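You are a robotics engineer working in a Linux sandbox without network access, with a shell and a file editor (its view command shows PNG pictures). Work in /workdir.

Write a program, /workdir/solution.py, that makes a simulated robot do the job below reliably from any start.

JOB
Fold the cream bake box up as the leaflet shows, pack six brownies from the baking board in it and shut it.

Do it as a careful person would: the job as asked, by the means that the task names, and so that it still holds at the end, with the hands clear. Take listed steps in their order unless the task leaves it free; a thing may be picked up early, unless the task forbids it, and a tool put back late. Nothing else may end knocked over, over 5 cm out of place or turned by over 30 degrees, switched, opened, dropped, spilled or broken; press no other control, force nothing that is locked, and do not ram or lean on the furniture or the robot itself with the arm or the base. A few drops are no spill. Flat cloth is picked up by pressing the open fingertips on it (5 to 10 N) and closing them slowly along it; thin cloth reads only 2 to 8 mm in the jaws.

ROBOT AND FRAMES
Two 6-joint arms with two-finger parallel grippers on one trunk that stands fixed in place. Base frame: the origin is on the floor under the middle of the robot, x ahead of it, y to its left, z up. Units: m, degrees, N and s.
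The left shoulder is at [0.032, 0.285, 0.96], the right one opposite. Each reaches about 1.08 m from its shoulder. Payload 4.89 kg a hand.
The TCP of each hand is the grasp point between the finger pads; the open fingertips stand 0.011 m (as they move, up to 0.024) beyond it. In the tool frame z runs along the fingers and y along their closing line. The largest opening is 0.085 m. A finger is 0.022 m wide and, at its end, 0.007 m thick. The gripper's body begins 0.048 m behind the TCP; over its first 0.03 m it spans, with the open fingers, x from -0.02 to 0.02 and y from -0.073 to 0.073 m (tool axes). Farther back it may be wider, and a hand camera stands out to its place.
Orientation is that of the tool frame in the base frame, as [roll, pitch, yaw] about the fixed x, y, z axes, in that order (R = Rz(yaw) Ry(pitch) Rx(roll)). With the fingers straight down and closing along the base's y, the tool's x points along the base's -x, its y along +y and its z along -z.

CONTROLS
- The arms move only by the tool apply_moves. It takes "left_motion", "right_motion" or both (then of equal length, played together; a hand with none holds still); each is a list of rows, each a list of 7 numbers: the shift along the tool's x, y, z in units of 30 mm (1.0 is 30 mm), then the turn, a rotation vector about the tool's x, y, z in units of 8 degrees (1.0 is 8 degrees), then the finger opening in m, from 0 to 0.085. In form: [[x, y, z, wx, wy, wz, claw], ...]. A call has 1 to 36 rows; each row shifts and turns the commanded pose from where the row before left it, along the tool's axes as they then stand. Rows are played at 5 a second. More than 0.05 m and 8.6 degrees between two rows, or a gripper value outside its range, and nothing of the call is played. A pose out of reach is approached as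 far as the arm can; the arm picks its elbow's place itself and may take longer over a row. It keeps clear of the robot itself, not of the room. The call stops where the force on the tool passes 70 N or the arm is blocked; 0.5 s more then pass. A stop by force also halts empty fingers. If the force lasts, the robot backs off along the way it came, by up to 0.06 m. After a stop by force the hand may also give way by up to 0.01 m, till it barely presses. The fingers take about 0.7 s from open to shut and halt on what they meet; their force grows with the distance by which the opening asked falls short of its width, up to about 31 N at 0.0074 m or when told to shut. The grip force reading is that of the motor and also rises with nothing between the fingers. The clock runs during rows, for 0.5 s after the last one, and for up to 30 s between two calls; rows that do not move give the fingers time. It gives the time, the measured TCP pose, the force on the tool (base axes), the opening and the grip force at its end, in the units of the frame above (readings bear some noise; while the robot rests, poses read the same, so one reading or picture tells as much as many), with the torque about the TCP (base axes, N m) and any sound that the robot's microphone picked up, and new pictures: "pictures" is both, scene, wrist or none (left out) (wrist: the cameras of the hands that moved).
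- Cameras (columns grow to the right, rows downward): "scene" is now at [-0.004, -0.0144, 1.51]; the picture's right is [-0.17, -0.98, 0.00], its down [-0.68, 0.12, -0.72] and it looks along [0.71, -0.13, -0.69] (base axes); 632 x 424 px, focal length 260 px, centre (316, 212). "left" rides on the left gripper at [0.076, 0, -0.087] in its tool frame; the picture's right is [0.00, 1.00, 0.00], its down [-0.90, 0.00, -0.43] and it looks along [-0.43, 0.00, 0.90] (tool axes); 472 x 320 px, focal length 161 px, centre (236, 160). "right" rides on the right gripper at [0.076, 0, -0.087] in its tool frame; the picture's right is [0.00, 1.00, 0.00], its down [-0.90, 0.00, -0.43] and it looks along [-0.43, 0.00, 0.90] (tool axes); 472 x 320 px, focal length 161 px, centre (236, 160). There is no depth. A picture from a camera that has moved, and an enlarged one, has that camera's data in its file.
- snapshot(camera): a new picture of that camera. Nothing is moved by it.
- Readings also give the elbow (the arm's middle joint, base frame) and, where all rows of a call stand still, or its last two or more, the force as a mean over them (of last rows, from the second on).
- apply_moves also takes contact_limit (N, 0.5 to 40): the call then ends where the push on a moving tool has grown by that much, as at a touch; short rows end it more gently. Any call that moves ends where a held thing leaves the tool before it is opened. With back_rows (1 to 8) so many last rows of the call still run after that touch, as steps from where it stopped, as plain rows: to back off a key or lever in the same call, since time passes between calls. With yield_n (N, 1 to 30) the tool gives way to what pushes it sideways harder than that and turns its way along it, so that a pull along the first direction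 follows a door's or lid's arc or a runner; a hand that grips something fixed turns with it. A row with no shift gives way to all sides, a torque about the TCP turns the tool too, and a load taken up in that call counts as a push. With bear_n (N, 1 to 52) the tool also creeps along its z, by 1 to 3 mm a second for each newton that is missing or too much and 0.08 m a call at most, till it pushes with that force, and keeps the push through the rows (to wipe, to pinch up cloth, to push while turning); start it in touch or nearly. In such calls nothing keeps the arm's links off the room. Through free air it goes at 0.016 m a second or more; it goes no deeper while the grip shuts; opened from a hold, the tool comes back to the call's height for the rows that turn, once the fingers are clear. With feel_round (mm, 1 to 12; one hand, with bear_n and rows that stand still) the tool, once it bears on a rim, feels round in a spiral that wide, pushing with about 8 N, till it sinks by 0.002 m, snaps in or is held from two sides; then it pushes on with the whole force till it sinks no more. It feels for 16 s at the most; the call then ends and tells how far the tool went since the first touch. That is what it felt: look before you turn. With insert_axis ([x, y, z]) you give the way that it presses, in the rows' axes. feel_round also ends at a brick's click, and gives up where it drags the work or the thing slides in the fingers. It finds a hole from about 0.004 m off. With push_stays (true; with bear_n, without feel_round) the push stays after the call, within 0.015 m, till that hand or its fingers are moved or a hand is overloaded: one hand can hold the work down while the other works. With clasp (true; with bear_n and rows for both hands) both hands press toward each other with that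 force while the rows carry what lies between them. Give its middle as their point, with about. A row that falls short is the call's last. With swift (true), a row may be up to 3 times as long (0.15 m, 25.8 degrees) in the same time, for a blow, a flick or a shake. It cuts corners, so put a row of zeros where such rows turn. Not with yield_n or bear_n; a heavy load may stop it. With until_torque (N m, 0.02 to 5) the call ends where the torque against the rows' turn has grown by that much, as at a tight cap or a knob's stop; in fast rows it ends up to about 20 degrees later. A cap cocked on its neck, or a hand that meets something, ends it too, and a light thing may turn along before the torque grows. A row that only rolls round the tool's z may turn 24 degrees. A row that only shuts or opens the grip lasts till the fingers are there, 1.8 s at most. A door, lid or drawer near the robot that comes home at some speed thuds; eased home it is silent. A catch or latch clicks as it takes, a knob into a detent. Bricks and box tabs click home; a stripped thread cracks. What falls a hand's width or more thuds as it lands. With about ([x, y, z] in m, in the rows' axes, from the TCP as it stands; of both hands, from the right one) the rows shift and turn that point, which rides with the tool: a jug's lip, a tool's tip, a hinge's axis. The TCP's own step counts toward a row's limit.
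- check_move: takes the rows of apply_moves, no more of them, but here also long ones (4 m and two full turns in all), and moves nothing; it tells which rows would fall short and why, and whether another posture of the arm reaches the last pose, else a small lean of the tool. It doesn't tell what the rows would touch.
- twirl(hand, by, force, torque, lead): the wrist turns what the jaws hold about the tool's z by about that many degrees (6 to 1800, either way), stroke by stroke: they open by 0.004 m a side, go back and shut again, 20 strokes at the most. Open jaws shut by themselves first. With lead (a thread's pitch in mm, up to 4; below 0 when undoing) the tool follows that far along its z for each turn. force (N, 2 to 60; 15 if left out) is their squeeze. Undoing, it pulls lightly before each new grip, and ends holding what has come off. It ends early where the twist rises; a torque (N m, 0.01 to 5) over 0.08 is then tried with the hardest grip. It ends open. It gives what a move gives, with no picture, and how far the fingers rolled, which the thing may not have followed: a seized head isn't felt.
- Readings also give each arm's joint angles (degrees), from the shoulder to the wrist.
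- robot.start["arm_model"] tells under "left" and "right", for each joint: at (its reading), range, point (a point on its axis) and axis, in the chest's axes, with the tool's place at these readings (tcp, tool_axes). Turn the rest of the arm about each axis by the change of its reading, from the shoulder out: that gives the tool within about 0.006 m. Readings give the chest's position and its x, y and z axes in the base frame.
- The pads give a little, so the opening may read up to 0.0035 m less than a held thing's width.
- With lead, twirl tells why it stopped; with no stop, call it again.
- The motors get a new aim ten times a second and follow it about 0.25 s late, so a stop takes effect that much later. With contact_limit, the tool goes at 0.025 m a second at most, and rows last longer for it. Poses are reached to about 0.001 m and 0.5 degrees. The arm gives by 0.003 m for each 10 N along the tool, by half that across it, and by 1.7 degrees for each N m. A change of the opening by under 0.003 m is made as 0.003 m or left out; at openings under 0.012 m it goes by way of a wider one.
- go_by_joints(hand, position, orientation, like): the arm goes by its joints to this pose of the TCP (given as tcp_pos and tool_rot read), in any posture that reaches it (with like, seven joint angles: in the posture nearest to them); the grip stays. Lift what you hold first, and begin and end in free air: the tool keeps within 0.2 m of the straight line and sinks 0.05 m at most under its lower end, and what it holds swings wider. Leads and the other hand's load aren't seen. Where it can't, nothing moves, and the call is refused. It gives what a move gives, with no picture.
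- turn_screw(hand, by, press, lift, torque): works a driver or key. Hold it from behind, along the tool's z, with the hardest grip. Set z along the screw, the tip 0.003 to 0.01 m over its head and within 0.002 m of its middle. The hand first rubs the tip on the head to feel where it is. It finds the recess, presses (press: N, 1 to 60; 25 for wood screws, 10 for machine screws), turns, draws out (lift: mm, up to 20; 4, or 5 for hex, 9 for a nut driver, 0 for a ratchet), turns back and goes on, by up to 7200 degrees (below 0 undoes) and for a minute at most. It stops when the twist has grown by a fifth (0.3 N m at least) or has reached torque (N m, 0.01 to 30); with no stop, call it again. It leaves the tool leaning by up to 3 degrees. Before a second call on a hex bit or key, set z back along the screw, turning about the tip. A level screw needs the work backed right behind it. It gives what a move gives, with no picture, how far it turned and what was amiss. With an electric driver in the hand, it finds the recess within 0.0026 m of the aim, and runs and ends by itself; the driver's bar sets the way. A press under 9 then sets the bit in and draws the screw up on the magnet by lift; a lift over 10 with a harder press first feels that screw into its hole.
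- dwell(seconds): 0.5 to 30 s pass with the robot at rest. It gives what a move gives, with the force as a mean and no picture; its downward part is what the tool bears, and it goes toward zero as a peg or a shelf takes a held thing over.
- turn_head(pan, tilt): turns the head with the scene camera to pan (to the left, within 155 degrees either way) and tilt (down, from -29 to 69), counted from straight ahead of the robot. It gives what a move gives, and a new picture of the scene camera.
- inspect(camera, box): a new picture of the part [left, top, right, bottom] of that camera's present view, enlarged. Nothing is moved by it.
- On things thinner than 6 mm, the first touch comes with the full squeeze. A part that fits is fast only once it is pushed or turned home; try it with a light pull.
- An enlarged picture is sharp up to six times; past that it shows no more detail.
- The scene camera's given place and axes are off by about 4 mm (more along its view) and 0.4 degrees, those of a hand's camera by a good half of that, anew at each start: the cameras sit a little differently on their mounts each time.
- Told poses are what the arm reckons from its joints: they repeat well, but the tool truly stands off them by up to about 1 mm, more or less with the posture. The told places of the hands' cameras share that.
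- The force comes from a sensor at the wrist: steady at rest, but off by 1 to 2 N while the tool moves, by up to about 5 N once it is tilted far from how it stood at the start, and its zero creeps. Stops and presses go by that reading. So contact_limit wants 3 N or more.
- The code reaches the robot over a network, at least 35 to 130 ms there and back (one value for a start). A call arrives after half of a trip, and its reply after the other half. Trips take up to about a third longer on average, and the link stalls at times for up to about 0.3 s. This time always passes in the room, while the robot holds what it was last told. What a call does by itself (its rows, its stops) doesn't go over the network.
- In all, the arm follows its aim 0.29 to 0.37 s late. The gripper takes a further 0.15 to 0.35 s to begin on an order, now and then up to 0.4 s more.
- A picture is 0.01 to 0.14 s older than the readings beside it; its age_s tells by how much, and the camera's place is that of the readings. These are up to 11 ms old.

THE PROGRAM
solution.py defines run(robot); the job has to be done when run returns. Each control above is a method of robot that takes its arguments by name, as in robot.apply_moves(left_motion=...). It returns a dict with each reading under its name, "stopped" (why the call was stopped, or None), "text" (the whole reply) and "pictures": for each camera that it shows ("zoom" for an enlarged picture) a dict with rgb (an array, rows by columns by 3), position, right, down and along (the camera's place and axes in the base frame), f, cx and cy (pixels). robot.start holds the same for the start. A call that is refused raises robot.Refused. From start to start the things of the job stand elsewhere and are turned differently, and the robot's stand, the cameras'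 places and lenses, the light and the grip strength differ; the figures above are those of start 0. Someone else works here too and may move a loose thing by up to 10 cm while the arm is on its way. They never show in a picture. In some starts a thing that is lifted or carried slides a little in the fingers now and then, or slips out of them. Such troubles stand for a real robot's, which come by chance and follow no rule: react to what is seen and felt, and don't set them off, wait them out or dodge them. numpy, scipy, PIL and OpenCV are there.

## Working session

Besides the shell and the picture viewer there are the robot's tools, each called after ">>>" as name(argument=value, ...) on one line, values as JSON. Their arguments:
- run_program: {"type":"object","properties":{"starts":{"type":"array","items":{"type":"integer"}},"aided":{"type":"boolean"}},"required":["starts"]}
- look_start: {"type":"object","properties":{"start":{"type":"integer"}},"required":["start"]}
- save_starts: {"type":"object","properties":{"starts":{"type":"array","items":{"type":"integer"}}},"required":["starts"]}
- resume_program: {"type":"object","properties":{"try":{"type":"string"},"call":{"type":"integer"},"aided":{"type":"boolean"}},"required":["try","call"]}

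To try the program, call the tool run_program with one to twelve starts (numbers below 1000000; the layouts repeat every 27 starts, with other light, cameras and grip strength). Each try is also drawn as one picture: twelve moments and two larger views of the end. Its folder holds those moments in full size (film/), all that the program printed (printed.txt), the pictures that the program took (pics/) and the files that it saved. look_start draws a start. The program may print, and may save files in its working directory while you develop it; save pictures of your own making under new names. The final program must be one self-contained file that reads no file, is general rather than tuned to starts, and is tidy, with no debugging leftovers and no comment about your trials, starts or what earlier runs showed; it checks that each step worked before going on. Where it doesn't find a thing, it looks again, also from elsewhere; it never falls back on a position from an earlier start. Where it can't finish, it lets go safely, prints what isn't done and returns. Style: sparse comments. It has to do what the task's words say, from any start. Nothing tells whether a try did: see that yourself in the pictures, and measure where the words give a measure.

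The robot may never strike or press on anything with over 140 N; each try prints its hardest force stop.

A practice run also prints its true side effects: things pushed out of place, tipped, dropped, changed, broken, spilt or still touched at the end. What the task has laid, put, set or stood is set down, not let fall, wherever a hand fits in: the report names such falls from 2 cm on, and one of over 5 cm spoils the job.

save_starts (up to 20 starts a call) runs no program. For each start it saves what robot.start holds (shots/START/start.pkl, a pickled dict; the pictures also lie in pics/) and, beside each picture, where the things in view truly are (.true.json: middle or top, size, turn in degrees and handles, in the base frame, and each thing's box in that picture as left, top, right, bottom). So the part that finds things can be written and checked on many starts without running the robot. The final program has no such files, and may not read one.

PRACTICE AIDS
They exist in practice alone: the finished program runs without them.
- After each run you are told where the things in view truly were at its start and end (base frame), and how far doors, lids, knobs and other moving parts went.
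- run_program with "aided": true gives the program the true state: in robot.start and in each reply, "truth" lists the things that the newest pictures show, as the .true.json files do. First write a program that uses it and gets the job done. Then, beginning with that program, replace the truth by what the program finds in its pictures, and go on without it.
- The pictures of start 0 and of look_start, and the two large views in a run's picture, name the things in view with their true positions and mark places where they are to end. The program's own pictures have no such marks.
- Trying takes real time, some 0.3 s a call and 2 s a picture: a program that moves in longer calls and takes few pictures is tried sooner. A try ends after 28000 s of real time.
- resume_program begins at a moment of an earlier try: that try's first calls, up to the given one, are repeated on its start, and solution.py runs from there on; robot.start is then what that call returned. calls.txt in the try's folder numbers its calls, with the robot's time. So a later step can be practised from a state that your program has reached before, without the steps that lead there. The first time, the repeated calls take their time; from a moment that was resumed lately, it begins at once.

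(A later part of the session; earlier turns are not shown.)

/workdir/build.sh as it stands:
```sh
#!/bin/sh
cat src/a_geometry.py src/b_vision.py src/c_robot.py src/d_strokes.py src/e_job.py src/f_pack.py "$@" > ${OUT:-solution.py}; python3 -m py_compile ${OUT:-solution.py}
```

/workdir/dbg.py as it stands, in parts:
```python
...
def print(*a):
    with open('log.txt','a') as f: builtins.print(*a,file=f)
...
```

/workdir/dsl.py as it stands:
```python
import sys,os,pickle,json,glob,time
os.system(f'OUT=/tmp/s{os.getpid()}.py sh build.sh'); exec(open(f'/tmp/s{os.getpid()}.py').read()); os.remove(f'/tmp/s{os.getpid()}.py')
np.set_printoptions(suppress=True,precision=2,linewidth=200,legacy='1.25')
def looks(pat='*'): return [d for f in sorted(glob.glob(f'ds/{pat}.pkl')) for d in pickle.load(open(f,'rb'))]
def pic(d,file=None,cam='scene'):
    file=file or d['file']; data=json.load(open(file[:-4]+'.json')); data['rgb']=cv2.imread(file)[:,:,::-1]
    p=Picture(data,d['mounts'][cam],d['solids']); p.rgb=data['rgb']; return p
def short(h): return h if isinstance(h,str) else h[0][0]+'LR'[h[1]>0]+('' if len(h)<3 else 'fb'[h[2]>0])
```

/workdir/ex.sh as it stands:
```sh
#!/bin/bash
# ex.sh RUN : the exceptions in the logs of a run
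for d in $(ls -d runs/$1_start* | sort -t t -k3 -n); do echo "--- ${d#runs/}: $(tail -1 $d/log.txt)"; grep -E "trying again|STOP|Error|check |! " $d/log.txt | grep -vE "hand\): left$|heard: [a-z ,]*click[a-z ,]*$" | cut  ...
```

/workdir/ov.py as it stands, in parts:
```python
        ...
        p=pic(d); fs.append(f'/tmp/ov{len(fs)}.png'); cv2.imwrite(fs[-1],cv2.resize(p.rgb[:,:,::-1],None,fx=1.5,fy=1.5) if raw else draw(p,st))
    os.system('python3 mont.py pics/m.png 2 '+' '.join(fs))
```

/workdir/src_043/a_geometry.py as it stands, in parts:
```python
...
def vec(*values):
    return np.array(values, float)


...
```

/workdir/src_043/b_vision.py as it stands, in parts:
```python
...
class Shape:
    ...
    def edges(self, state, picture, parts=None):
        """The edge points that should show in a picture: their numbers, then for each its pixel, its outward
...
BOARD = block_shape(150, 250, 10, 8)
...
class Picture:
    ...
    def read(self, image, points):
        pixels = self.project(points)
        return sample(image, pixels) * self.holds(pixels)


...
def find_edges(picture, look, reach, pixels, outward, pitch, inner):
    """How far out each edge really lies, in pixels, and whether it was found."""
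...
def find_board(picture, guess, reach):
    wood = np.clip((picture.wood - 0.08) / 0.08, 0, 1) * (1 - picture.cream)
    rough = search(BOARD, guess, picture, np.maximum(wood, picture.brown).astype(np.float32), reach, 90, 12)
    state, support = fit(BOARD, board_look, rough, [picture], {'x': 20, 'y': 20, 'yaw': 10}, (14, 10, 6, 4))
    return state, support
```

>>> run_program(starts=[20,3,1,14,4,6,7,9,10,11], aided=true)

```text
start 20: the program ran to its end; ended at 559 s after 284 calls; force stops 0; side effects: none; picture: runs/043_start20/film.png
truly, at the start (base frame, m): cream bake box middle [0.795, 0.206, 0.741], turned -11.0 degrees; brownie middle [0.856, -0.061, 0.761], turned -45.0 degrees; cream bake box inside top [0.796, 0.207, 0.743], turned -11.0 degrees; brownie middle [0.798, -0.12, 0.761], turned -44.0 degrees; brownie middle [0.852, -0.173, 0.761], turned -47.0 degrees; brownie middle [0.794, -0.233, 0.761], turned -49.0 degrees; brownie middle [0.91, -0.114, 0.761], turned -42.0 degrees; brownie middle [0.74, -0.179, 0.761], turned -45.0 degrees; cream bake box left back ear middle [0.708, 0.342, 0.741], turned to 0.0 degrees (shut 90.0, open 0.0); cream bake box left side middle [0.685, 0.228, 0.741], turned to 0.0 degrees (shut 90.0, open 0.0); cream bake box back wall middle [0.818, 0.321, 0.741], turned to -0.0 degrees (shut 90.0, open 0.0); cream bake box left lid wing middle [0.741, 0.454, 0.741], turned to 0.0 degrees (shut 90.0, open 0.0); cream bake box lid middle [0.84, 0.43, 0.741], turned to 0.0 degrees (shut 90.0, open 0.0); cream bake box left front ear middle [0.663, 0.112, 0.741], turned to -0.0 degrees (shut 90.0, open 0.0); cream bake box right back ear middle [0.928, 0.298, 0.741], turned to 0.0 degrees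 (shut 90.0, open 0.0); cream bake box front wall middle [0.772, 0.091, 0.741], turned to -0.0 degrees (shut 90.0, open 0.0)
truly, at the end (base frame, m): cream bake box middle [0.862, 0.26, 0.742], turned 91.0 degrees; brownie middle [0.856, -0.061, 0.761], turned -45.0 degrees; cream bake box inside top [0.86, 0.26, 0.743], turned 91.0 degrees; brownie middle [0.798, -0.12, 0.761], turned -44.0 degrees; brownie middle [0.852, -0.173, 0.761], turned -47.0 degrees; brownie middle [0.794, -0.233, 0.761], turned -49.0 degrees; brownie middle [0.91, -0.114, 0.761], turned -42.0 degrees; brownie middle [0.74, -0.179, 0.761], turned -45.0 degrees; cream bake box right lid wing middle [0.627, 0.352, 0.755], turned to 41.5 degrees (shut 90.0, open 0.0); cream bake box lid flap middle [0.546, 0.253, 0.763], turned to 90.9 degrees (shut 90.0, open 0.0); cream bake box lid middle [0.632, 0.255, 0.741], turned to -0.0 degrees (shut 90.0, open 0.0); cream bake box right back ear middle [0.771, 0.316, 0.767], turned to 88.0 degrees (shut 90.0, open 0.0)
truly, parts that move: cream bake box left back ear turns from 90 (shut) to 0 (open) degrees: 0 at the start, -48.7 to 88.5 on the way, 87.6 at the end; cream bake box left side turns from 90 (shut) to 0 (open) degrees: 0 at the start, 0 to 152.2 on the way, 90 at the end; cream bake box back wall turns from 90 (shut) to 0 (open) degrees: -0 at the start, -0.1 to 0.1 on the way, 0 at the end; cream bake box left lid wing turns from 90 (shut) to 0 (open) degrees: 0 at the start, 0 to 40.8 on the way, 40.8 at the end; cream bake box lid turns from 90 (shut) to 0 (open) degrees: 0 at the start, 0 to 0.1 on the way, -0 at the end; cream bake box left front ear turns from 90 (shut) to 0 (open) degrees: -0 at the start, -48.7 to 91.4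 on the way, 89.6 at the end; cream bake box right back ear turns from 90 (shut) to 0 (open) degrees: 0 at the start, -51.2 to 89.3 on the way, 88 at the end; cream bake box front wall turns from 90 (shut) to 0 (open) degrees: -0 at the start, -0.1 to 90.6 on the way, 89.5 at the end

start 3: the program ran to its end; ended at 906 s after 405 calls; force stops 0; side effects: none; picture: runs/043_start3/film.png
truly, at the start (base frame, m): cream bake box middle [0.786, 0.222, 0.741], turned 18.0 degrees; brownie middle [0.729, -0.252, 0.761], turned -165.0 degrees; cream bake box inside top [0.785, 0.224, 0.743], turned 18.0 degrees; brownie middle [0.77, -0.074, 0.761], turned -168.0 degrees; brownie middle [0.803, -0.237, 0.761], turned -168.0 degrees; brownie middle [0.712, -0.171, 0.761], turned -170.0 degrees; brownie middle [0.695, -0.09, 0.761], turned -173.0 degrees; brownie middle [0.786, -0.155, 0.761], turned -168.0 degrees; cream bake box left side middle [0.679, 0.187, 0.741], turned to 0.0 degrees (shut 90.0, open 0.0); cream bake box left back ear middle [0.643, 0.298, 0.741], turned to 0.0 degrees (shut 90.0, open 0.0); cream bake box left front ear middle [0.716, 0.076, 0.741], turned to -0.0 degrees (shut 90.0, open 0.0); cream bake box back wall middle [0.749, 0.334, 0.741], turned to -0.0 degrees (shut 90.0, open 0.0); cream bake box left lid wing middle [0.616, 0.411, 0.741], turned to 0.0 degrees (shut 90.0, open 0.0); baking board middle [0.749, -0.163, 0.745], turned -168.0 degrees; cream bake box front wall middle [0.823, 0.111, 0.741], turned to -0.0 degrees (shut 90.0, open 0.0); cream bake box wall top middle [0.832, 0.083, 0.741], turned to -0.0 degrees (shut 90.0, open 0.0)
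truly, at the end (base frame, m): cream bake box middle [0.742, 0.098, 0.741], turned 93.0 degrees
truly, parts that move: cream bake box left side turns from 90 (shut) to 0 (open) degrees: 0 at the start, 0 to 153.5 on the way, 89.8 at the end; cream bake box left back ear turns from 90 (shut) to 0 (open) degrees: 0 at the start, -53.3 to 90 on the way, 90 at the end; cream bake box left front ear turns from 90 (shut) to 0 (open) degrees: -0 at the start, -53.3 to 92 on the way, 89.6 at the end; cream bake box back wall turns from 90 (shut) to 0 (open) degrees: -0 at the start, -0.3 to 90.5 on the way, 90.5 at the end; cream bake box left lid wing turns from 90 (shut) to 0 (open) degrees: 0 at the start, 0 to 89 on the way, 87.9 at the end; cream bake box front wall turns from 90 (shut) to 0 (open) degrees: -0 at the start, -0.1 to 90.6 on the way, 89.5 at the end; cream bake box wall top turns from 90 (shut) to 0 (open) degrees: -0 at the start, -0 to 93.9 on the way, 93.9 at the end; cream bake box lid flap turns from 90 (shut) to 0 (open) degrees: 0 at the start, 0 to 150 on the way, 90.1 at the end

start 1: the program ran to its end; ended at 705 s after 333 calls; force stops 0; side effects: none; picture: runs/043_start1/film.png
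truly, at the start (base frame, m): cream bake box middle [0.807, 0.224, 0.741], turned -10.0 degrees; brownie middle [0.87, -0.2, 0.761], turned -120.0 degrees; cream bake box inside top [0.807, 0.225, 0.743], turned -10.0 degrees; brownie middle [0.796, -0.161, 0.761], turned -123.0 degrees; brownie middle [0.832, -0.094, 0.761], turned -118.0 degrees; brownie middle [0.905, -0.133, 0.761], turned -118.0 degrees; brownie middle [0.943, -0.239, 0.761], turned -115.0 degrees; brownie middle [0.979, -0.172, 0.761], turned -118.0 degrees; cream bake box left side middle [0.696, 0.244, 0.741], turned to 0.0 degrees (shut 90.0, open 0.0); cream bake box left back ear middle [0.718, 0.359, 0.741], turned to 0.0 degrees (shut 90.0, open 0.0); cream bake box left front ear middle [0.675, 0.129, 0.741], turned to -0.0 degrees (shut 90.0, open 0.0); cream bake box back wall middle [0.828, 0.339, 0.741], turned to -0.0 degrees (shut 90.0, open 0.0); cream bake box front wall middle [0.785, 0.108, 0.741], turned to -0.0 degrees (shut 90.0, open 0.0); cream bake box wall top middle [0.78, 0.08, 0.741], turned to -0.0 degrees (shut 90.0, open 0.0); cream bake box left lid wing middle [0.749, 0.471, 0.741], turned to 0.0 degrees (shut 90.0, open 0.0); cream bake box inner wall middle [0.775, 0.052, 0.741], turned to 0.0 degrees (shut 90.0, open 0.0)
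truly, at the end (base frame, m): cream bake box middle [0.792, 0.081, 0.741], turned 90.0 degrees; brownie middle [0.844, 0.117, 0.754], turned -179.0 degrees; cream bake box inside top [0.79, 0.081, 0.743], turned 90.0 degrees; brownie middle [0.845, 0.049, 0.754], turned -179.0 degrees; brownie middle [0.788, 0.115, 0.754], turned -179.0 degrees; brownie middle [0.79, 0.048, 0.754], turned -179.0 degrees; brownie middle [0.739, 0.113, 0.754], turned -179.0 degrees; brownie middle [0.796, -0.161, 0.761], turned -122.0 degrees
truly, parts that move: cream bake box left side turns from 90 (shut) to 0 (open) degrees: 0 at the start, 0 to 151.6 on the way, 89.9 at the end; cream bake box left back ear turns from 90 (shut) to 0 (open) degrees: 0 at the start, -46.4 to 89 on the way, 87.6 at the end; cream bake box left front ear turns from 90 (shut) to 0 (open) degrees: -0 at the start, -46.5 to 91.5 on the way, 89.6 at the end; cream bake box back wall turns from 90 (shut) to 0 (open) degrees: -0 at the start, -0 to 22.2 on the way, 21.9 at the end; cream bake box front wall turns from 90 (shut) to 0 (open) degrees: -0 at the start, -0.1 to 90.6 on the way, 89.5 at the end; cream bake box wall top turns from 90 (shut) to 0 (open) degrees: -0 at the start, -0 to 93.9 on the way, 93.9 at the end; cream bake box left lid wing turns from 90 (shut) to 0 (open) degrees: 0 at the start, 0 to 42 on the way, 41.9 at the end; cream bake box inner wall turns from 90 (shut) to 0 (open) degrees: 0 at the start, 0 to 103.1 on the way, 85.3 at the end

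start 14: the program ran to its end; ended at 903 s after 413 calls; force stops 0; side effects: none; picture: runs/043_start14/film.png
truly, at the start (base frame, m): cream bake box middle [0.835, 0.19, 0.741], turned -34.0 degrees; brownie middle [0.553, 0.002, 0.761], turned 171.0 degrees; cream bake box inside top [0.836, 0.192, 0.743], turned -34.0 degrees; brownie middle [0.617, -0.169, 0.761], turned 176.0 degrees; brownie middle [0.623, -0.086, 0.761], turned 176.0 degrees; brownie middle [0.547, -0.08, 0.761], turned 174.0 degrees; brownie middle [0.629, -0.003, 0.761], turned 176.0 degrees; brownie middle [0.541, -0.163, 0.761], turned 179.0 degrees; cream bake box left side middle [0.742, 0.252, 0.741], turned to 0.0 degrees (shut 90.0, open 0.0); cream bake box left front ear middle [0.677, 0.154, 0.741], turned to -0.0 degrees (shut 90.0, open 0.0); cream bake box left back ear middle [0.806, 0.35, 0.741], turned to 0.0 degrees (shut 90.0, open 0.0); baking board middle [0.585, -0.083, 0.745], turned 176.0 degrees; cream bake box front wall middle [0.77, 0.093, 0.741], turned to -0.0 degrees (shut 90.0, open 0.0); cream bake box back wall middle [0.9, 0.288, 0.741], turned to -0.0 degrees (shut 90.0, open 0.0); cream bake box wall top middle [0.754, 0.069, 0.741], turned to -0.0 degrees (shut 90.0, open 0.0); cream bake box left lid wing middle [0.879, 0.441, 0.741], turned to 0.0 degrees (shut 90.0, open 0.0)
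truly, at the end (base frame, m): cream bake box middle [0.675, 0.195, 0.741], turned 44.0 degrees; brownie middle [0.734, 0.183, 0.754], turned 134.0 degrees; brownie middle [0.687, 0.134, 0.754], turned 134.0 degrees; brownie middle [0.649, 0.171, 0.754], turned 134.0 degrees; brownie middle [0.664, 0.258, 0.754], turned 135.0 degrees; brownie middle [0.617, 0.209, 0.754], turned 134.0 degrees; cream bake box right back ear middle [0.656, 0.298, 0.767], turned to 90.0 degrees (shut 90.0, open 0.0); cream bake box back wall middle [0.612, 0.26, 0.767], turned to 90.5 degrees (shut 90.0, open 0.0); cream bake box left back ear middle [0.572, 0.218, 0.767], turned to 90.0 degrees (shut 90.0, open 0.0)
truly, parts that move: cream bake box left side turns from 90 (shut) to 0 (open) degrees: 0 at the start, 0 to 154.4 on the way, 90.2 at the end; cream bake box left front ear turns from 90 (shut) to 0 (open) degrees: -0 at the start, -56.7 to 90.9 on the way, 89.6 at the end; cream bake box left back ear turns from 90 (shut) to 0 (open) degrees: 0 at the start, -56.7 to 90 on the way, 90 at the end; cream bake box front wall turns from 90 (shut) to 0 (open) degrees: -0 at the start, -0.1 to 90.6 on the way, 89.5 at the end; cream bake box back wall turns from 90 (shut) to 0 (open) degrees: -0 at the start, -0.1 to 90.5 on the way, 90.5 at the end; cream bake box wall top turns from 90 (shut) to 0 (open) degrees: -0 at the start, -0 to 92.3 on the way, 92.2 at the end; cream bake box left lid wing turns from 90 (shut) to 0 (open) degrees: 0 at the start, 0 to 94.4 on the way, 87.9 at the end; cream bake box lid turns from 90 (shut) to 0 (open) degrees: 0 at the start, -0.9 to 91.7 on the way, 91.7 at the end

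start 4: the program ran to its end; ended at 909 s after 394 calls; force stops 0; side effects: none; picture: runs/043_start4/film.png
truly, at the start (base frame, m): cream bake box middle [0.842, 0.088, 0.741], turned 6.0 degrees; brownie middle [0.815, -0.22, 0.761], turned 26.0 degrees; cream bake box inside top [0.842, 0.089, 0.743], turned 6.0 degrees; brownie middle [0.92, -0.261, 0.761], turned 24.0 degrees; brownie middle [0.851, -0.295, 0.761], turned 26.0 degrees; brownie middle [0.883, -0.187, 0.761], turned 29.0 degrees; brownie middle [0.888, -0.369, 0.761], turned 26.0 degrees; brownie middle [0.956, -0.336, 0.761], turned 21.0 degrees; cream bake box left back ear middle [0.718, 0.191, 0.741], turned to 0.0 degrees (shut 90.0, open 0.0); cream bake box left side middle [0.731, 0.075, 0.741], turned to 0.0 degrees (shut 90.0, open 0.0); cream bake box left lid wing middle [0.715, 0.307, 0.741], turned to 0.0 degrees (shut 90.0, open 0.0); cream bake box back wall middle [0.829, 0.204, 0.741], turned to -0.0 degrees (shut 90.0, open 0.0); cream bake box lid middle [0.817, 0.315, 0.741], turned to 0.0 degrees (shut 90.0, open 0.0); cream bake box left front ear middle [0.744, -0.042, 0.741], turned to -0.0 degrees (shut 90.0, open 0.0); cream bake box lid flap middle [0.804, 0.422, 0.741], turned to 0.0 degrees (shut 90.0, open 0.0); baking board middle [0.885, -0.278, 0.745], turned 26.0 degrees
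truly, at the end (base frame, m): cream bake box middle [0.791, 0.04, 0.741], turned 91.0 degrees
truly, parts that move: cream bake box left back ear turns from 90 (shut) to 0 (open) degrees: 0 at the start, -21 to 90 on the way, 90 at the end; cream bake box left side turns from 90 (shut) to 0 (open) degrees: 0 at the start, 0 to 142 on the way, 89.9 at the end; cream bake box left lid wing turns from 90 (shut) to 0 (open) degrees: 0 at the start, 0 to 94.1 on the way, 88 at the end; cream bake box back wall turns from 90 (shut) to 0 (open) degrees: -0 at the start, -0 to 90.5 on the way, 90.5 at the end; cream bake box lid turns from 90 (shut) to 0 (open) degrees: 0 at the start, -0.7 to 91.7 on the way, 91.7 at the end; cream bake box left front ear turns from 90 (shut) to 0 (open) degrees: -0 at the start, -21 to 90 on the way, 89.6 at the end; cream bake box lid flap turns from 90 (shut) to 0 (open) degrees: 0 at the start, 0 to 147.8 on the way, 89 at the end; cream bake box right lid wing turns from 90 (shut) to 0 (open) degrees: 0 at the start, 0 to 94.6 on the way, 88 at the end

start 6: the program ran to its end; ended at 836 s after 394 calls; force stops 0; side effects: none; picture: runs/043_start6/film.png
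truly, at the start (base frame, m): cream bake box middle [0.867, 0.177, 0.741], turned 14.0 degrees; brownie middle [0.878, -0.222, 0.761], turned -71.0 degrees; cream bake box inside top [0.867, 0.179, 0.743], turned 14.0 degrees; brownie middle [0.857, -0.149, 0.761], turned -74.0 degrees; brownie middle [0.718, -0.267, 0.761], turned -79.0 degrees; brownie middle [0.777, -0.171, 0.761], turned -74.0 degrees; brownie middle [0.798, -0.245, 0.761], turned -76.0 degrees; brownie middle [0.697, -0.194, 0.761], turned -74.0 degrees; cream bake box left back ear middle [0.731, 0.264, 0.741], turned to 0.0 degrees (shut 90.0, open 0.0); cream bake box left side middle [0.758, 0.151, 0.741], turned to 0.0 degrees (shut 90.0, open 0.0); cream bake box left lid wing middle [0.713, 0.379, 0.741], turned to 0.0 degrees (shut 90.0, open 0.0); baking board middle [0.788, -0.208, 0.745], turned -74.0 degrees; cream bake box back wall middle [0.839, 0.291, 0.741], turned to -0.0 degrees (shut 90.0, open 0.0); cream bake box left front ear middle [0.786, 0.037, 0.741], turned to -0.0 degrees (shut 90.0, open 0.0); cream bake box lid middle [0.813, 0.4, 0.741], turned to 0.0 degrees (shut 90.0, open 0.0)
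truly, at the end (base frame, m): cream bake box middle [0.744, 0.041, 0.741], turned 91.0 degrees
truly, parts that move: cream bake box left back ear turns from 90 (shut) to 0 (open) degrees: 0 at the start, -46.8 to 90 on the way, 90 at the end; cream bake box left side turns from 90 (shut) to 0 (open) degrees: 0 at the start, 0 to 151.7 on the way, 89.8 at the end; cream bake box left lid wing turns from 90 (shut) to 0 (open) degrees: 0 at the start, 0 to 90.2 on the way, 87.9 at the end; cream bake box back wall turns from 90 (shut) to 0 (open) degrees: -0 at the start, -0.1 to 90.5 on the way, 90.5 at the end; cream bake box left front ear turns from 90 (shut) to 0 (open) degrees: -0 at the start, -46.8 to 90 on the way, 89.6 at the end; cream bake box lid turns from 90 (shut) to 0 (open) degrees: 0 at the start, -0.6 to 91.7 on the way, 91.7 at the end; cream bake box lid flap turns from 90 (shut) to 0 (open) degrees: 0 at the start, 0 to 147.7 on the way, 89.2 at the end; cream bake box right lid wing turns from 90 (shut) to 0 (open) degrees: 0 at the start, 0 to 93.1 on the way, 88 at the end

start 7: the program ran to its end; ended at 901 s after 410 calls; force stops 0; side effects: none; picture: runs/043_start7/film.png
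truly, at the start (base frame, m): cream bake box middle [0.791, 0.055, 0.741], turned -22.0 degrees; brownie middle [0.782, -0.205, 0.761], turned 100.0 degrees; cream bake box inside top [0.792, 0.056, 0.743], turned -22.0 degrees; brownie middle [0.874, -0.271, 0.761], turned 97.0 degrees; brownie middle [0.956, -0.261, 0.761], turned 97.0 degrees; brownie middle [0.947, -0.186, 0.761], turned 92.0 degrees; brownie middle [0.791, -0.28, 0.761], turned 97.0 degrees; brownie middle [0.865, -0.195, 0.761], turned 95.0 degrees; cream bake box left side middle [0.687, 0.097, 0.741], turned to 0.0 degrees (shut 90.0, open 0.0); cream bake box left front ear middle [0.643, -0.012, 0.741], turned to -0.0 degrees (shut 90.0, open 0.0); cream bake box left back ear middle [0.732, 0.205, 0.741], turned to 0.0 degrees (shut 90.0, open 0.0); cream bake box front wall middle [0.747, -0.054, 0.741], turned to -0.0 degrees (shut 90.0, open 0.0); cream bake box wall top middle [0.736, -0.081, 0.741], turned to -0.0 degrees (shut 90.0, open 0.0); cream bake box inner wall middle [0.725, -0.107, 0.741], turned to 0.0 degrees (shut 90.0, open 0.0); baking board middle [0.869, -0.233, 0.745], turned 97.0 degrees; cream bake box back wall middle [0.835, 0.163, 0.741], turned to -0.0 degrees (shut 90.0, open 0.0)
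truly, at the end (base frame, m): 
truly, parts that move: cream bake box left side turns from 90 (shut) to 0 (open) degrees: 0 at the start, 0 to 152.8 on the way, 89.8 at the end; cream bake box left front ear turns from 90 (shut) to 0 (open) degrees: -0 at the start, -50.9 to 90 on the way, 89.6 at the end; cream bake box left back ear turns from 90 (shut) to 0 (open) degrees: 0 at the start, -50.8 to 90 on the way, 90 at the end; cream bake box front wall turns from 90 (shut) to 0 (open) degrees: -0 at the start, -0.2 to 90.5 on the way, 89.4 at the end; cream bake box wall top turns from 90 (shut) to 0 (open) degrees: -0 at the start, -0 to 91.8 on the way, 91.8 at the end; cream bake box inner wall turns from 90 (shut) to 0 (open) degrees: 0 at the start, 0 to 111.3 on the way, 87.4 at the end; cream bake box back wall turns from 90 (shut) to 0 (open) degrees: -0 at the start, -0.3 to 90.1 on the way, 90.1 at the end; cream bake box lid turns from 90 (shut) to 0 (open) degrees: 0 at the start, -0.7 to 91.7 on the way, 91.7 at the end

start 9: the program ran to its end; ended at 848 s after 397 calls; force stops 0; side effects: none; picture: runs/043_start9/film.png
truly, at the start (base frame, m): cream bake box middle [0.809, 0.053, 0.741], turned -20.0 degrees; brownie middle [0.8, -0.408, 0.761], turned 115.0 degrees; cream bake box inside top [0.809, 0.055, 0.743], turned -20.0 degrees; brownie middle [0.951, -0.338, 0.761], turned 115.0 degrees; brownie middle [0.876, -0.373, 0.761], turned 115.0 degrees; brownie middle [0.768, -0.339, 0.761], turned 118.0 degrees; brownie middle [0.919, -0.269, 0.761], turned 110.0 degrees; brownie middle [0.844, -0.304, 0.761], turned 113.0 degrees; cream bake box left side middle [0.703, 0.091, 0.741], turned to 0.0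 degrees (shut 90.0, open 0.0); cream bake box left front ear middle [0.664, -0.02, 0.741], turned to -0.0 degrees (shut 90.0, open 0.0); baking board middle [0.86, -0.339, 0.745], turned 115.0 degrees; cream bake box left back ear middle [0.743, 0.201, 0.741], turned to 0.0 degrees (shut 90.0, open 0.0); cream bake box front wall middle [0.769, -0.057, 0.741], turned to -0.0 degrees (shut 90.0, open 0.0); cream bake box wall top middle [0.76, -0.085, 0.741], turned to -0.0 degrees (shut 90.0, open 0.0); cream bake box inner wall middle [0.75, -0.111, 0.741], turned to 0.0 degrees (shut 90.0, open 0.0); cream bake box back wall middle [0.848, 0.163, 0.741], turned to -0.0 degrees (shut 90.0, open 0.0)
truly, at the end (base frame, m): cream bake box middle [0.744, 0.042, 0.741], turned 91.0 degrees
truly, parts that move: cream bake box left side turns from 90 (shut) to 0 (open) degrees: 0 at the start, 0 to 152 on the way, 89.8 at the end; cream bake box left front ear turns from 90 (shut) to 0 (open) degrees: -0 at the start, -48.1 to 90 on the way, 89.6 at the end; cream bake box left back ear turns from 90 (shut) to 0 (open) degrees: 0 at the start, -48.1 to 90 on the way, 90 at the end; cream bake box front wall turns from 90 (shut) to 0 (open) degrees: -0 at the start, -0.2 to 90.5 on the way, 89.5 at the end; cream bake box wall top turns from 90 (shut) to 0 (open) degrees: -0 at the start, -0 to 94.1 on the way, 94 at the end; cream bake box inner wall turns from 90 (shut) to 0 (open) degrees: 0 at the start, 0 to 110.3 on the way, 85.2 at the end; cream bake box back wall turns from 90 (shut) to 0 (open) degrees: -0 at the start, -0.2 to 90.5 on the way, 90.5 at the end; cream bake box lid turns from 90 (shut) to 0 (open) degrees: 0 at the start, -0.7 to 91.7 on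 the way, 91.7 at the end

start 10: the program ran to its end; ended at 603 s after 241 calls; force stops 0; side effects: none; picture: runs/043_start10/film.png
truly, at the start (base frame, m): cream bake box middle [0.778, 0.179, 0.741], turned -2.0 degrees; brownie middle [0.963, -0.199, 0.761], turned -10.0 degrees; cream bake box inside top [0.778, 0.181, 0.743], turned -2.0 degrees; brownie middle [0.898, -0.107, 0.761], turned -8.0 degrees; brownie middle [0.974, -0.117, 0.761], turned -4.0 degrees; brownie middle [0.952, -0.281, 0.761], turned -12.0 degrees; brownie middle [0.877, -0.271, 0.761], turned -8.0 degrees; brownie middle [0.887, -0.189, 0.761], turned -7.0 degrees; cream bake box left back ear middle [0.671, 0.3, 0.741], turned to 0.0 degrees (shut 90.0, open 0.0); cream bake box left side middle [0.666, 0.183, 0.741], turned to -0.0 degrees (shut 90.0, open 0.0); cream bake box left lid wing middle [0.685, 0.415, 0.741], turned to 0.0 degrees (shut 90.0, open 0.0); cream bake box back wall middle [0.783, 0.296, 0.741], turned to -0.0 degrees (shut 90.0, open 0.0); cream bake box left front ear middle [0.662, 0.066, 0.741], turned to -0.0 degrees (shut 90.0, open 0.0); cream bake box lid middle [0.787, 0.408, 0.741], turned to 0.0 degrees (shut 90.0, open 0.0); cream bake box front wall middle [0.774, 0.062, 0.741], turned to -0.0 degrees (shut 90.0, open 0.0); cream bake box wall top middle [0.773, 0.033, 0.741], turned to -0.0 degrees (shut 90.0, open 0.0)
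truly, at the end (base frame, m): cream bake box middle [0.684, 0.102, 0.742], turned -89.0 degrees; brownie middle [0.963, -0.199, 0.761], turned -10.0 degrees; cream bake box inside top [0.685, 0.102, 0.743], turned -89.0 degrees; brownie middle [0.898, -0.107, 0.761], turned -8.0 degrees; brownie middle [0.974, -0.117, 0.761], turned -4.0 degrees; brownie middle [0.952, -0.281, 0.761], turned -12.0 degrees; brownie middle [0.877, -0.271, 0.761], turned -8.0 degrees; brownie middle [0.887, -0.189, 0.761], turned -7.0 degrees
truly, parts that move: cream bake box left back ear turns from 90 (shut) to 0 (open) degrees: 0 at the start, -43.5 to 88.5 on the way, 87.2 at the end; cream bake box left side turns from 90 (shut) to 0 (open) degrees: -0 at the start, -0 to 150.7 on the way, 87.7 at the end; cream bake box left lid wing turns from 90 (shut) to 0 (open) degrees: 0 at the start, 0 to 0 on the way, 0 at the end; cream bake box back wall turns from 90 (shut) to 0 (open) degrees: -0 at the start, -0 to 0.1 on the way, 0 at the end; cream bake box left front ear turns from 90 (shut) to 0 (open) degrees: -0 at the start, -43.6 to 90 on the way, 87.2 at the end; cream bake box lid turns from 90 (shut) to 0 (open) degrees: 0 at the start, 0 to 0 on the way, 0 at the end; cream bake box front wall turns from 90 (shut) to 0 (open) degrees: -0 at the start, -0.2 to 90.5 on the way, 52.2 at the end; cream bake box wall top turns from 90 (shut) to 0 (open) degrees: -0 at the start, -0 to 91.1 on the way, 50 at the end

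start 11: the program ran to its end; ended at 886 s after 397 calls; force stops 0; side effects: none; picture: runs/043_start11/film.png
truly, at the start (base frame, m): cream bake box middle [0.832, 0.23, 0.741], turned 20.0 degrees; brownie middle [0.754, -0.125, 0.761], turned -25.0 degrees; cream bake box inside top [0.832, 0.232, 0.743], turned 20.0 degrees; brownie middle [0.857, -0.081, 0.761], turned -22.0 degrees; brownie middle [0.719, -0.2, 0.761], turned -25.0 degrees; brownie middle [0.788, -0.232, 0.761], turned -29.0 degrees; brownie middle [0.823, -0.156, 0.761], turned -27.0 degrees; brownie middle [0.788, -0.049, 0.761], turned -25.0 degrees; cream bake box left back ear middle [0.688, 0.303, 0.741], turned to 0.0 degrees (shut 90.0, open 0.0); cream bake box left lid wing middle [0.658, 0.415, 0.741], turned to 0.0 degrees (shut 90.0, open 0.0); cream bake box back wall middle [0.793, 0.341, 0.741], turned to -0.0 degrees (shut 90.0, open 0.0); cream bake box left side middle [0.727, 0.193, 0.741], turned to 0.0 degrees (shut 90.0, open 0.0); cream bake box lid middle [0.756, 0.446, 0.741], turned to 0.0 degrees (shut 90.0, open 0.0); baking board middle [0.788, -0.141, 0.745], turned -25.0 degrees; cream bake box lid flap middle [0.72, 0.547, 0.741], turned to 0.0 degrees (shut 90.0, open 0.0); cream bake box right lid wing middle [0.85, 0.483, 0.741], turned to 0.0 degrees (shut 90.0, open 0.0)
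truly, at the end (base frame, m): cream bake box middle [0.741, 0.119, 0.741], turned 91.0 degrees
truly, parts that move: cream bake box left back ear turns from 90 (shut) to 0 (open) degrees: 0 at the start, -55.2 to 90 on the way, 90 at the end; cream bake box left lid wing turns from 90 (shut) to 0 (open) degrees: 0 at the start, 0 to 92.4 on the way, 88 at the end; cream bake box back wall turns from 90 (shut) to 0 (open) degrees: -0 at the start, -0.2 to 90.5 on the way, 90.5 at the end; cream bake box left side turns from 90 (shut) to 0 (open) degrees: 0 at the start, 0 to 154 on the way, 89.9 at the end; cream bake box lid turns from 90 (shut) to 0 (open) degrees: 0 at the start, -0.8 to 91.7 on the way, 91.7 at the end; cream bake box lid flap turns from 90 (shut) to 0 (open) degrees: 0 at the start, 0 to 147.2 on the way, 88.6 at the end; cream bake box right lid wing turns from 90 (shut) to 0 (open) degrees: 0 at the start, 0 to 95.9 on the way, 87.7 at the end; cream bake box right back ear turns from 90 (shut) to 0 (open) degrees: 0 at the start, -55.2 to 89.2 on the way, 89.2 at the end
```

```bash
cd /workdir; N=9 bash ex.sh 043
```

```text
--- 043_start1: == end #333 t=705 real=1099
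STOP pack Trouble('the baking board is not to be seen')
--- 043_start3: == end #405 t=906 real=1451
packing: the brownie is not where it was; trying again
--- 043_start4: == end #394 t=908 real=1466
--- 043_start6: == end #394 t=836 real=1414
--- 043_start7: == end #410 t=900 real=1438
--- 043_start9: == end #397 t=848 real=1321
--- 043_start10: == end #241 t=603 real=1017
STOP fold_front Trouble('rolling the front wall did not work')
--- 043_start11: == end #397 t=886 real=1409
   #130 check right hand would fall short: row 36 (row 36: the arm would meet the other arm; short by 0.018 m and 0.0 degrees; no clear posture reache
   #131 check right hand would fall short: row 36 (row 36: the arm would meet the other arm; short by 0.018 m and 0.0 degrees; no clear posture reache
   #311 ! stopped in row 7 (right hand): the force on the tool changed by as much as was asked; the commanded pose now lies on the row's line, as far 
--- 043_start14: == end #413 t=903 real=1430
   #308 ! stopped in row 7 (left hand): the force on the tool changed by as much as was asked; the commanded pose now lies on the row's line, as far a
--- 043_start20: == end #284 t=558 real=933
   #215 check right hand would fall short: row 10, 11, 12, 13, 14, 15, 16, 17, 18, 19, 20, 21, 22, 23, 24, 25, 26, 27, 28, 29, 30, 31, 32, 33, 34 (row
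   #216 check right hand would fall short: row 10, 11, 12, 13, 14, 15, 16, 17, 18, 19, 20, 21, 22, 23, 24, 25, 26, 27, 28, 29, 30, 31, 32, 33, 34 (row
   #217 check right hand would fall short: row 10, 11, 12, 13, 14, 15, 16, 17, 18, 19, 20, 21, 22, 23, 24, 25, 26, 27, 28, 29, 30, 31, 32, 33, 34 (row
   #218 check right hand would fall short: row 10, 11, 12, 13, 14, 15, 16, 17, 18, 19, 20, 21, 22, 23, 24, 25, 26, 27, 28, 29, 30, 31, 32, 33, 34 (row
   #219 check right hand would fall short: row 8, 9, 10, 11, 12, 13, 14, 15, 16, 17, 18, 19, 20, 21, 22, 23, 24, 25, 26, 27, 28, 29, 30, 31, 32, 33, 3
   #220 check right hand would fall short: row 9, 10, 11, 12, 13, 14, 15, 16, 17, 18, 19, 20, 21, 22, 23, 24, 25, 26, 27, 28, 29, 30, 31, 32, 33, 34, 
   #221 check right hand would fall short: row 8, 9, 10, 11, 12, 13, 14, 15, 16, 17, 18, 19, 20, 21, 22, 23, 24, 25, 26, 27, 28, 29, 30, 31, 32, 33, 3
   #222 check right hand would fall short: row 9, 10, 11, 12, 13, 14, 15, 16, 17, 18, 19, 20, 21, 22, 23, 24, 25, 26, 27, 28, 29, 30, 31, 32, 33, 34, 
raising the lid: the place is out of reach; trying again
```

```bash
cd /workdir; sed -n '/== 6/,$p' runs/043_start20/log.txt | grep -v "check " | cut -c1-130 | head -12; grep -m1 "#215" runs/043_start20/log.txt | cut -c150-400; echo "## 10"; sed -n '/== 3/,$p' runs/043_start10/log.txt | grep -vE "here" | sed -E 's/ e[LR][b]=[0-9\/-]+//g' | cut -c1-150; echo "## 1"; tail -5 runs/043_start1/log.txt | cut -c1-200; for s in 20 3 1 14 4 6 7 9 11; do echo -n "$s: "; sed -n '/== 3/,/== 4/p' runs/043_start$s/log.txt | grep -oE "front=[0-9/]+" | tr '\n' ' '; echo; done
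```

```text
== 6 raise_lid #205 t=476 real=825
   #206 ! stopped in row 2 (right hand): left
  #211 t=490 here e=(-0.6,0.9,0.1) sup=0.94 d=0.1
  #214 t=496 here e=(-0.5,0.7,0.1) sup=0.94 d=0.2
raising the lid: the place is out of reach; trying again
   #223 ! stopped in row 5 (left hand): left
  #226 t=503 look  sup=0.93 flap=96/91 sL=93 wL=41 eLf=87 eLb=91 sR=90 wR=41/42 eRf=89 eRb=88
  #230 t=509 here e=(-0.5,0.9,-0.0) sup=0.94 d=0.3
  #233 t=514 here e=(-0.6,1.0,0.2) sup=0.94 d=0.2
raising the lid: the place is out of reach; trying again
   #242 ! stopped in row 5 (left hand): left
  #245 t=522 look  sup=0.93 flap=95/91 sL=93 wL=41 eLf=87 eLb=91 sR=90 wR=40/42 eRf=89 eRb=88/88
w 10: the arm would meet the other 
## 10
== 3 fold_front #116 t=243 real=415
  #121 t=257 look e=(-0.1,0.8,0.2) sup=0.94 front=37/37 sL=88/88 eLf=89/87 sR=88/89 eRf=90/89
  #127 t=279 look e=(0.8,1.1,0.3) sup=0.85 front=35/38 top=56 sL=87/88 eLf=89/87 sR=89/89 eRf=90/89
   #133 ! stopped in row 2 (left hand): left
  #140 t=322 look e=(-0.2,0.4,0.3) sup=0.96 front=51 top=52/52 inner=65/66 sL=88/88 eLf=89/87 sR=90/89 eRf=90/89
   #153 ! stopped in row 2 (left hand): left
  #160 t=377 look e=(-0.0,0.5,0.1) sup=0.94 front=51 top=51/50 inner=66/67 sL=88/88 eLf=89/87 sR=90/89 eRf=90/89
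   #173 ! stopped in row 2 (left hand): left
  #180 t=432 look e=(-0.5,0.4,-0.2) sup=0.95 front=51 top=49/50 inner=67/66 sL=88/88 eLf=89/87 sR=89/89 eRf=90/89
   #190 ! stopped in row 31 (right hand): left
   #193 ! stopped in row 2 (left hand): left
  #200 t=487 look e=(-0.3,0.5,0.1) sup=0.94 front=51 top=47/50 inner=69/67 sL=88/88 eLf=89/87 sR=89/89 eRf=90/89
   #210 ! stopped in row 30 (right hand): left
   #213 ! stopped in row 2 (left hand): left
  #220 t=542 look e=(-0.2,0.0,0.0) sup=0.95 front=51 top=49/50 inner=69/67 sL=88/88 eLf=89/87 sR=89/88 eRf=90/89
   #233 ! stopped in row 2 (left hand): left
  #240 t=597 look e=(-0.7,0.3,0.1) sup=0.94 front=52 top=45/50 inner=73/68 sL=88/88 eLf=89/87 sR=90/89 eRf=90/88
STOP fold_front Trouble('rolling the front wall did not work')
== end #241 t=603 real=1017
## 1
  #321 hover_over d=(-0.5,0.8,-1) sup=0.70 err=(-0.0,2.0,z0,-0)
  #326 pack_one d=(-6.2,-1.2,0) sup=0.39 err=(-1.0,-1.3,z1,-1)
  #327 t=691 here e=(0.3,1.4,0.2) sup=0.96 d=1.1
STOP pack Trouble('the baking board is not to be seen')
== end #333 t=705 real=1099
20: front=36/37 front=34/36 front=89/90 
3: front=38/38 front=35/39 front=89/90 
1: front=38/38 front=36/37 front=89/90 
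14: front=38/39 front=35/38 front=88/90 
4: front=37/38 front=34/38 front=88/90 
6: front=37/38 front=33/38 front=88/90 
7: front=38/38 front=35/38 front=50 front=88/90 
9: front=38/38 front=34/37 front=87/90 
11: front=38/39 front=36/39 front=88/90 
```

```bash
cd /workdir
export OMP_NUM_THREADS=1; cat > /tmp/b.py <<'EOF'
exec(open('dsl.py').read())
import ast
st=[eval(l) for l in open('runs/043_start1/states.txt')][-1]
fs=sorted(glob.glob('runs/043_start1/pics/*.png'),key=lambda p:int(os.path.basename(p).split('_')[0]))[-6:]; print(fs)
ims=[]
for f in fs:
    if 'zoom' in f or 'scene' in f:
        p=pic({'mounts':{'scene':np.array(st['mounts']['scene'])},'solids':[]},f)
        b,s=find_board(p,st['board'],260 if 'scene' in f else 24); print(f[-14:],vec(b['x'],b['y'],b['yaw']),round(s,2),vec(*(st['board'][k] for k in('x','y','yaw'))))
        if 'scene' in f or f==fs[-1]:
            im=p.rgb[:,:,::-1].copy(); ch,*e=BOARD.edges(st['board'],p); off,found=find_edges(p,board_look,4,*e)
            for q,ok in zip(e[0],found): cv2.circle(im,tuple(q.astype(int).tolist()),1,(0,200,0) if ok else (255,0,255),-1)
            m=np.dstack([p.cream,np.clip((p.wood-.08)/.08,0,1),p.brown])*255
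            if 'scene' in f: im,m=(cv2.resize(a[130:270,220:430],(632,424)) for a in(im,m))
            ims.append(np.hstack([cv2.resize(im,(560,375)),cv2.resize(m.astype(np.uint8),(560,375))]))
cv2.imwrite('pics/m.png',np.vstack(ims))
EOF
python3 /tmp/b.py
```

```text
['runs/043_start1/pics/357_zoom.png', 'runs/043_start1/pics/358_zoom.png', 'runs/043_start1/pics/363_right.png', 'runs/043_start1/pics/368_right.png', 'runs/043_start1/pics/369_zoom.png', 'runs/043_start1/pics/374_scene.png']
s/357_zoom.png [ 896.29 -169.9    62.13] 0.65 [ 896.3  -169.98   62.09]
s/358_zoom.png [ 895.69 -170.75   62.21] 0.98 [ 896.3  -169.98   62.09]
s/369_zoom.png [ 895.91 -170.94   62.11] 0.92 [ 896.3  -169.98   62.09]
/374_scene.png [ 708.09 -245.45   -0.81] 0.07 [ 896.3  -169.98   62.09]
```

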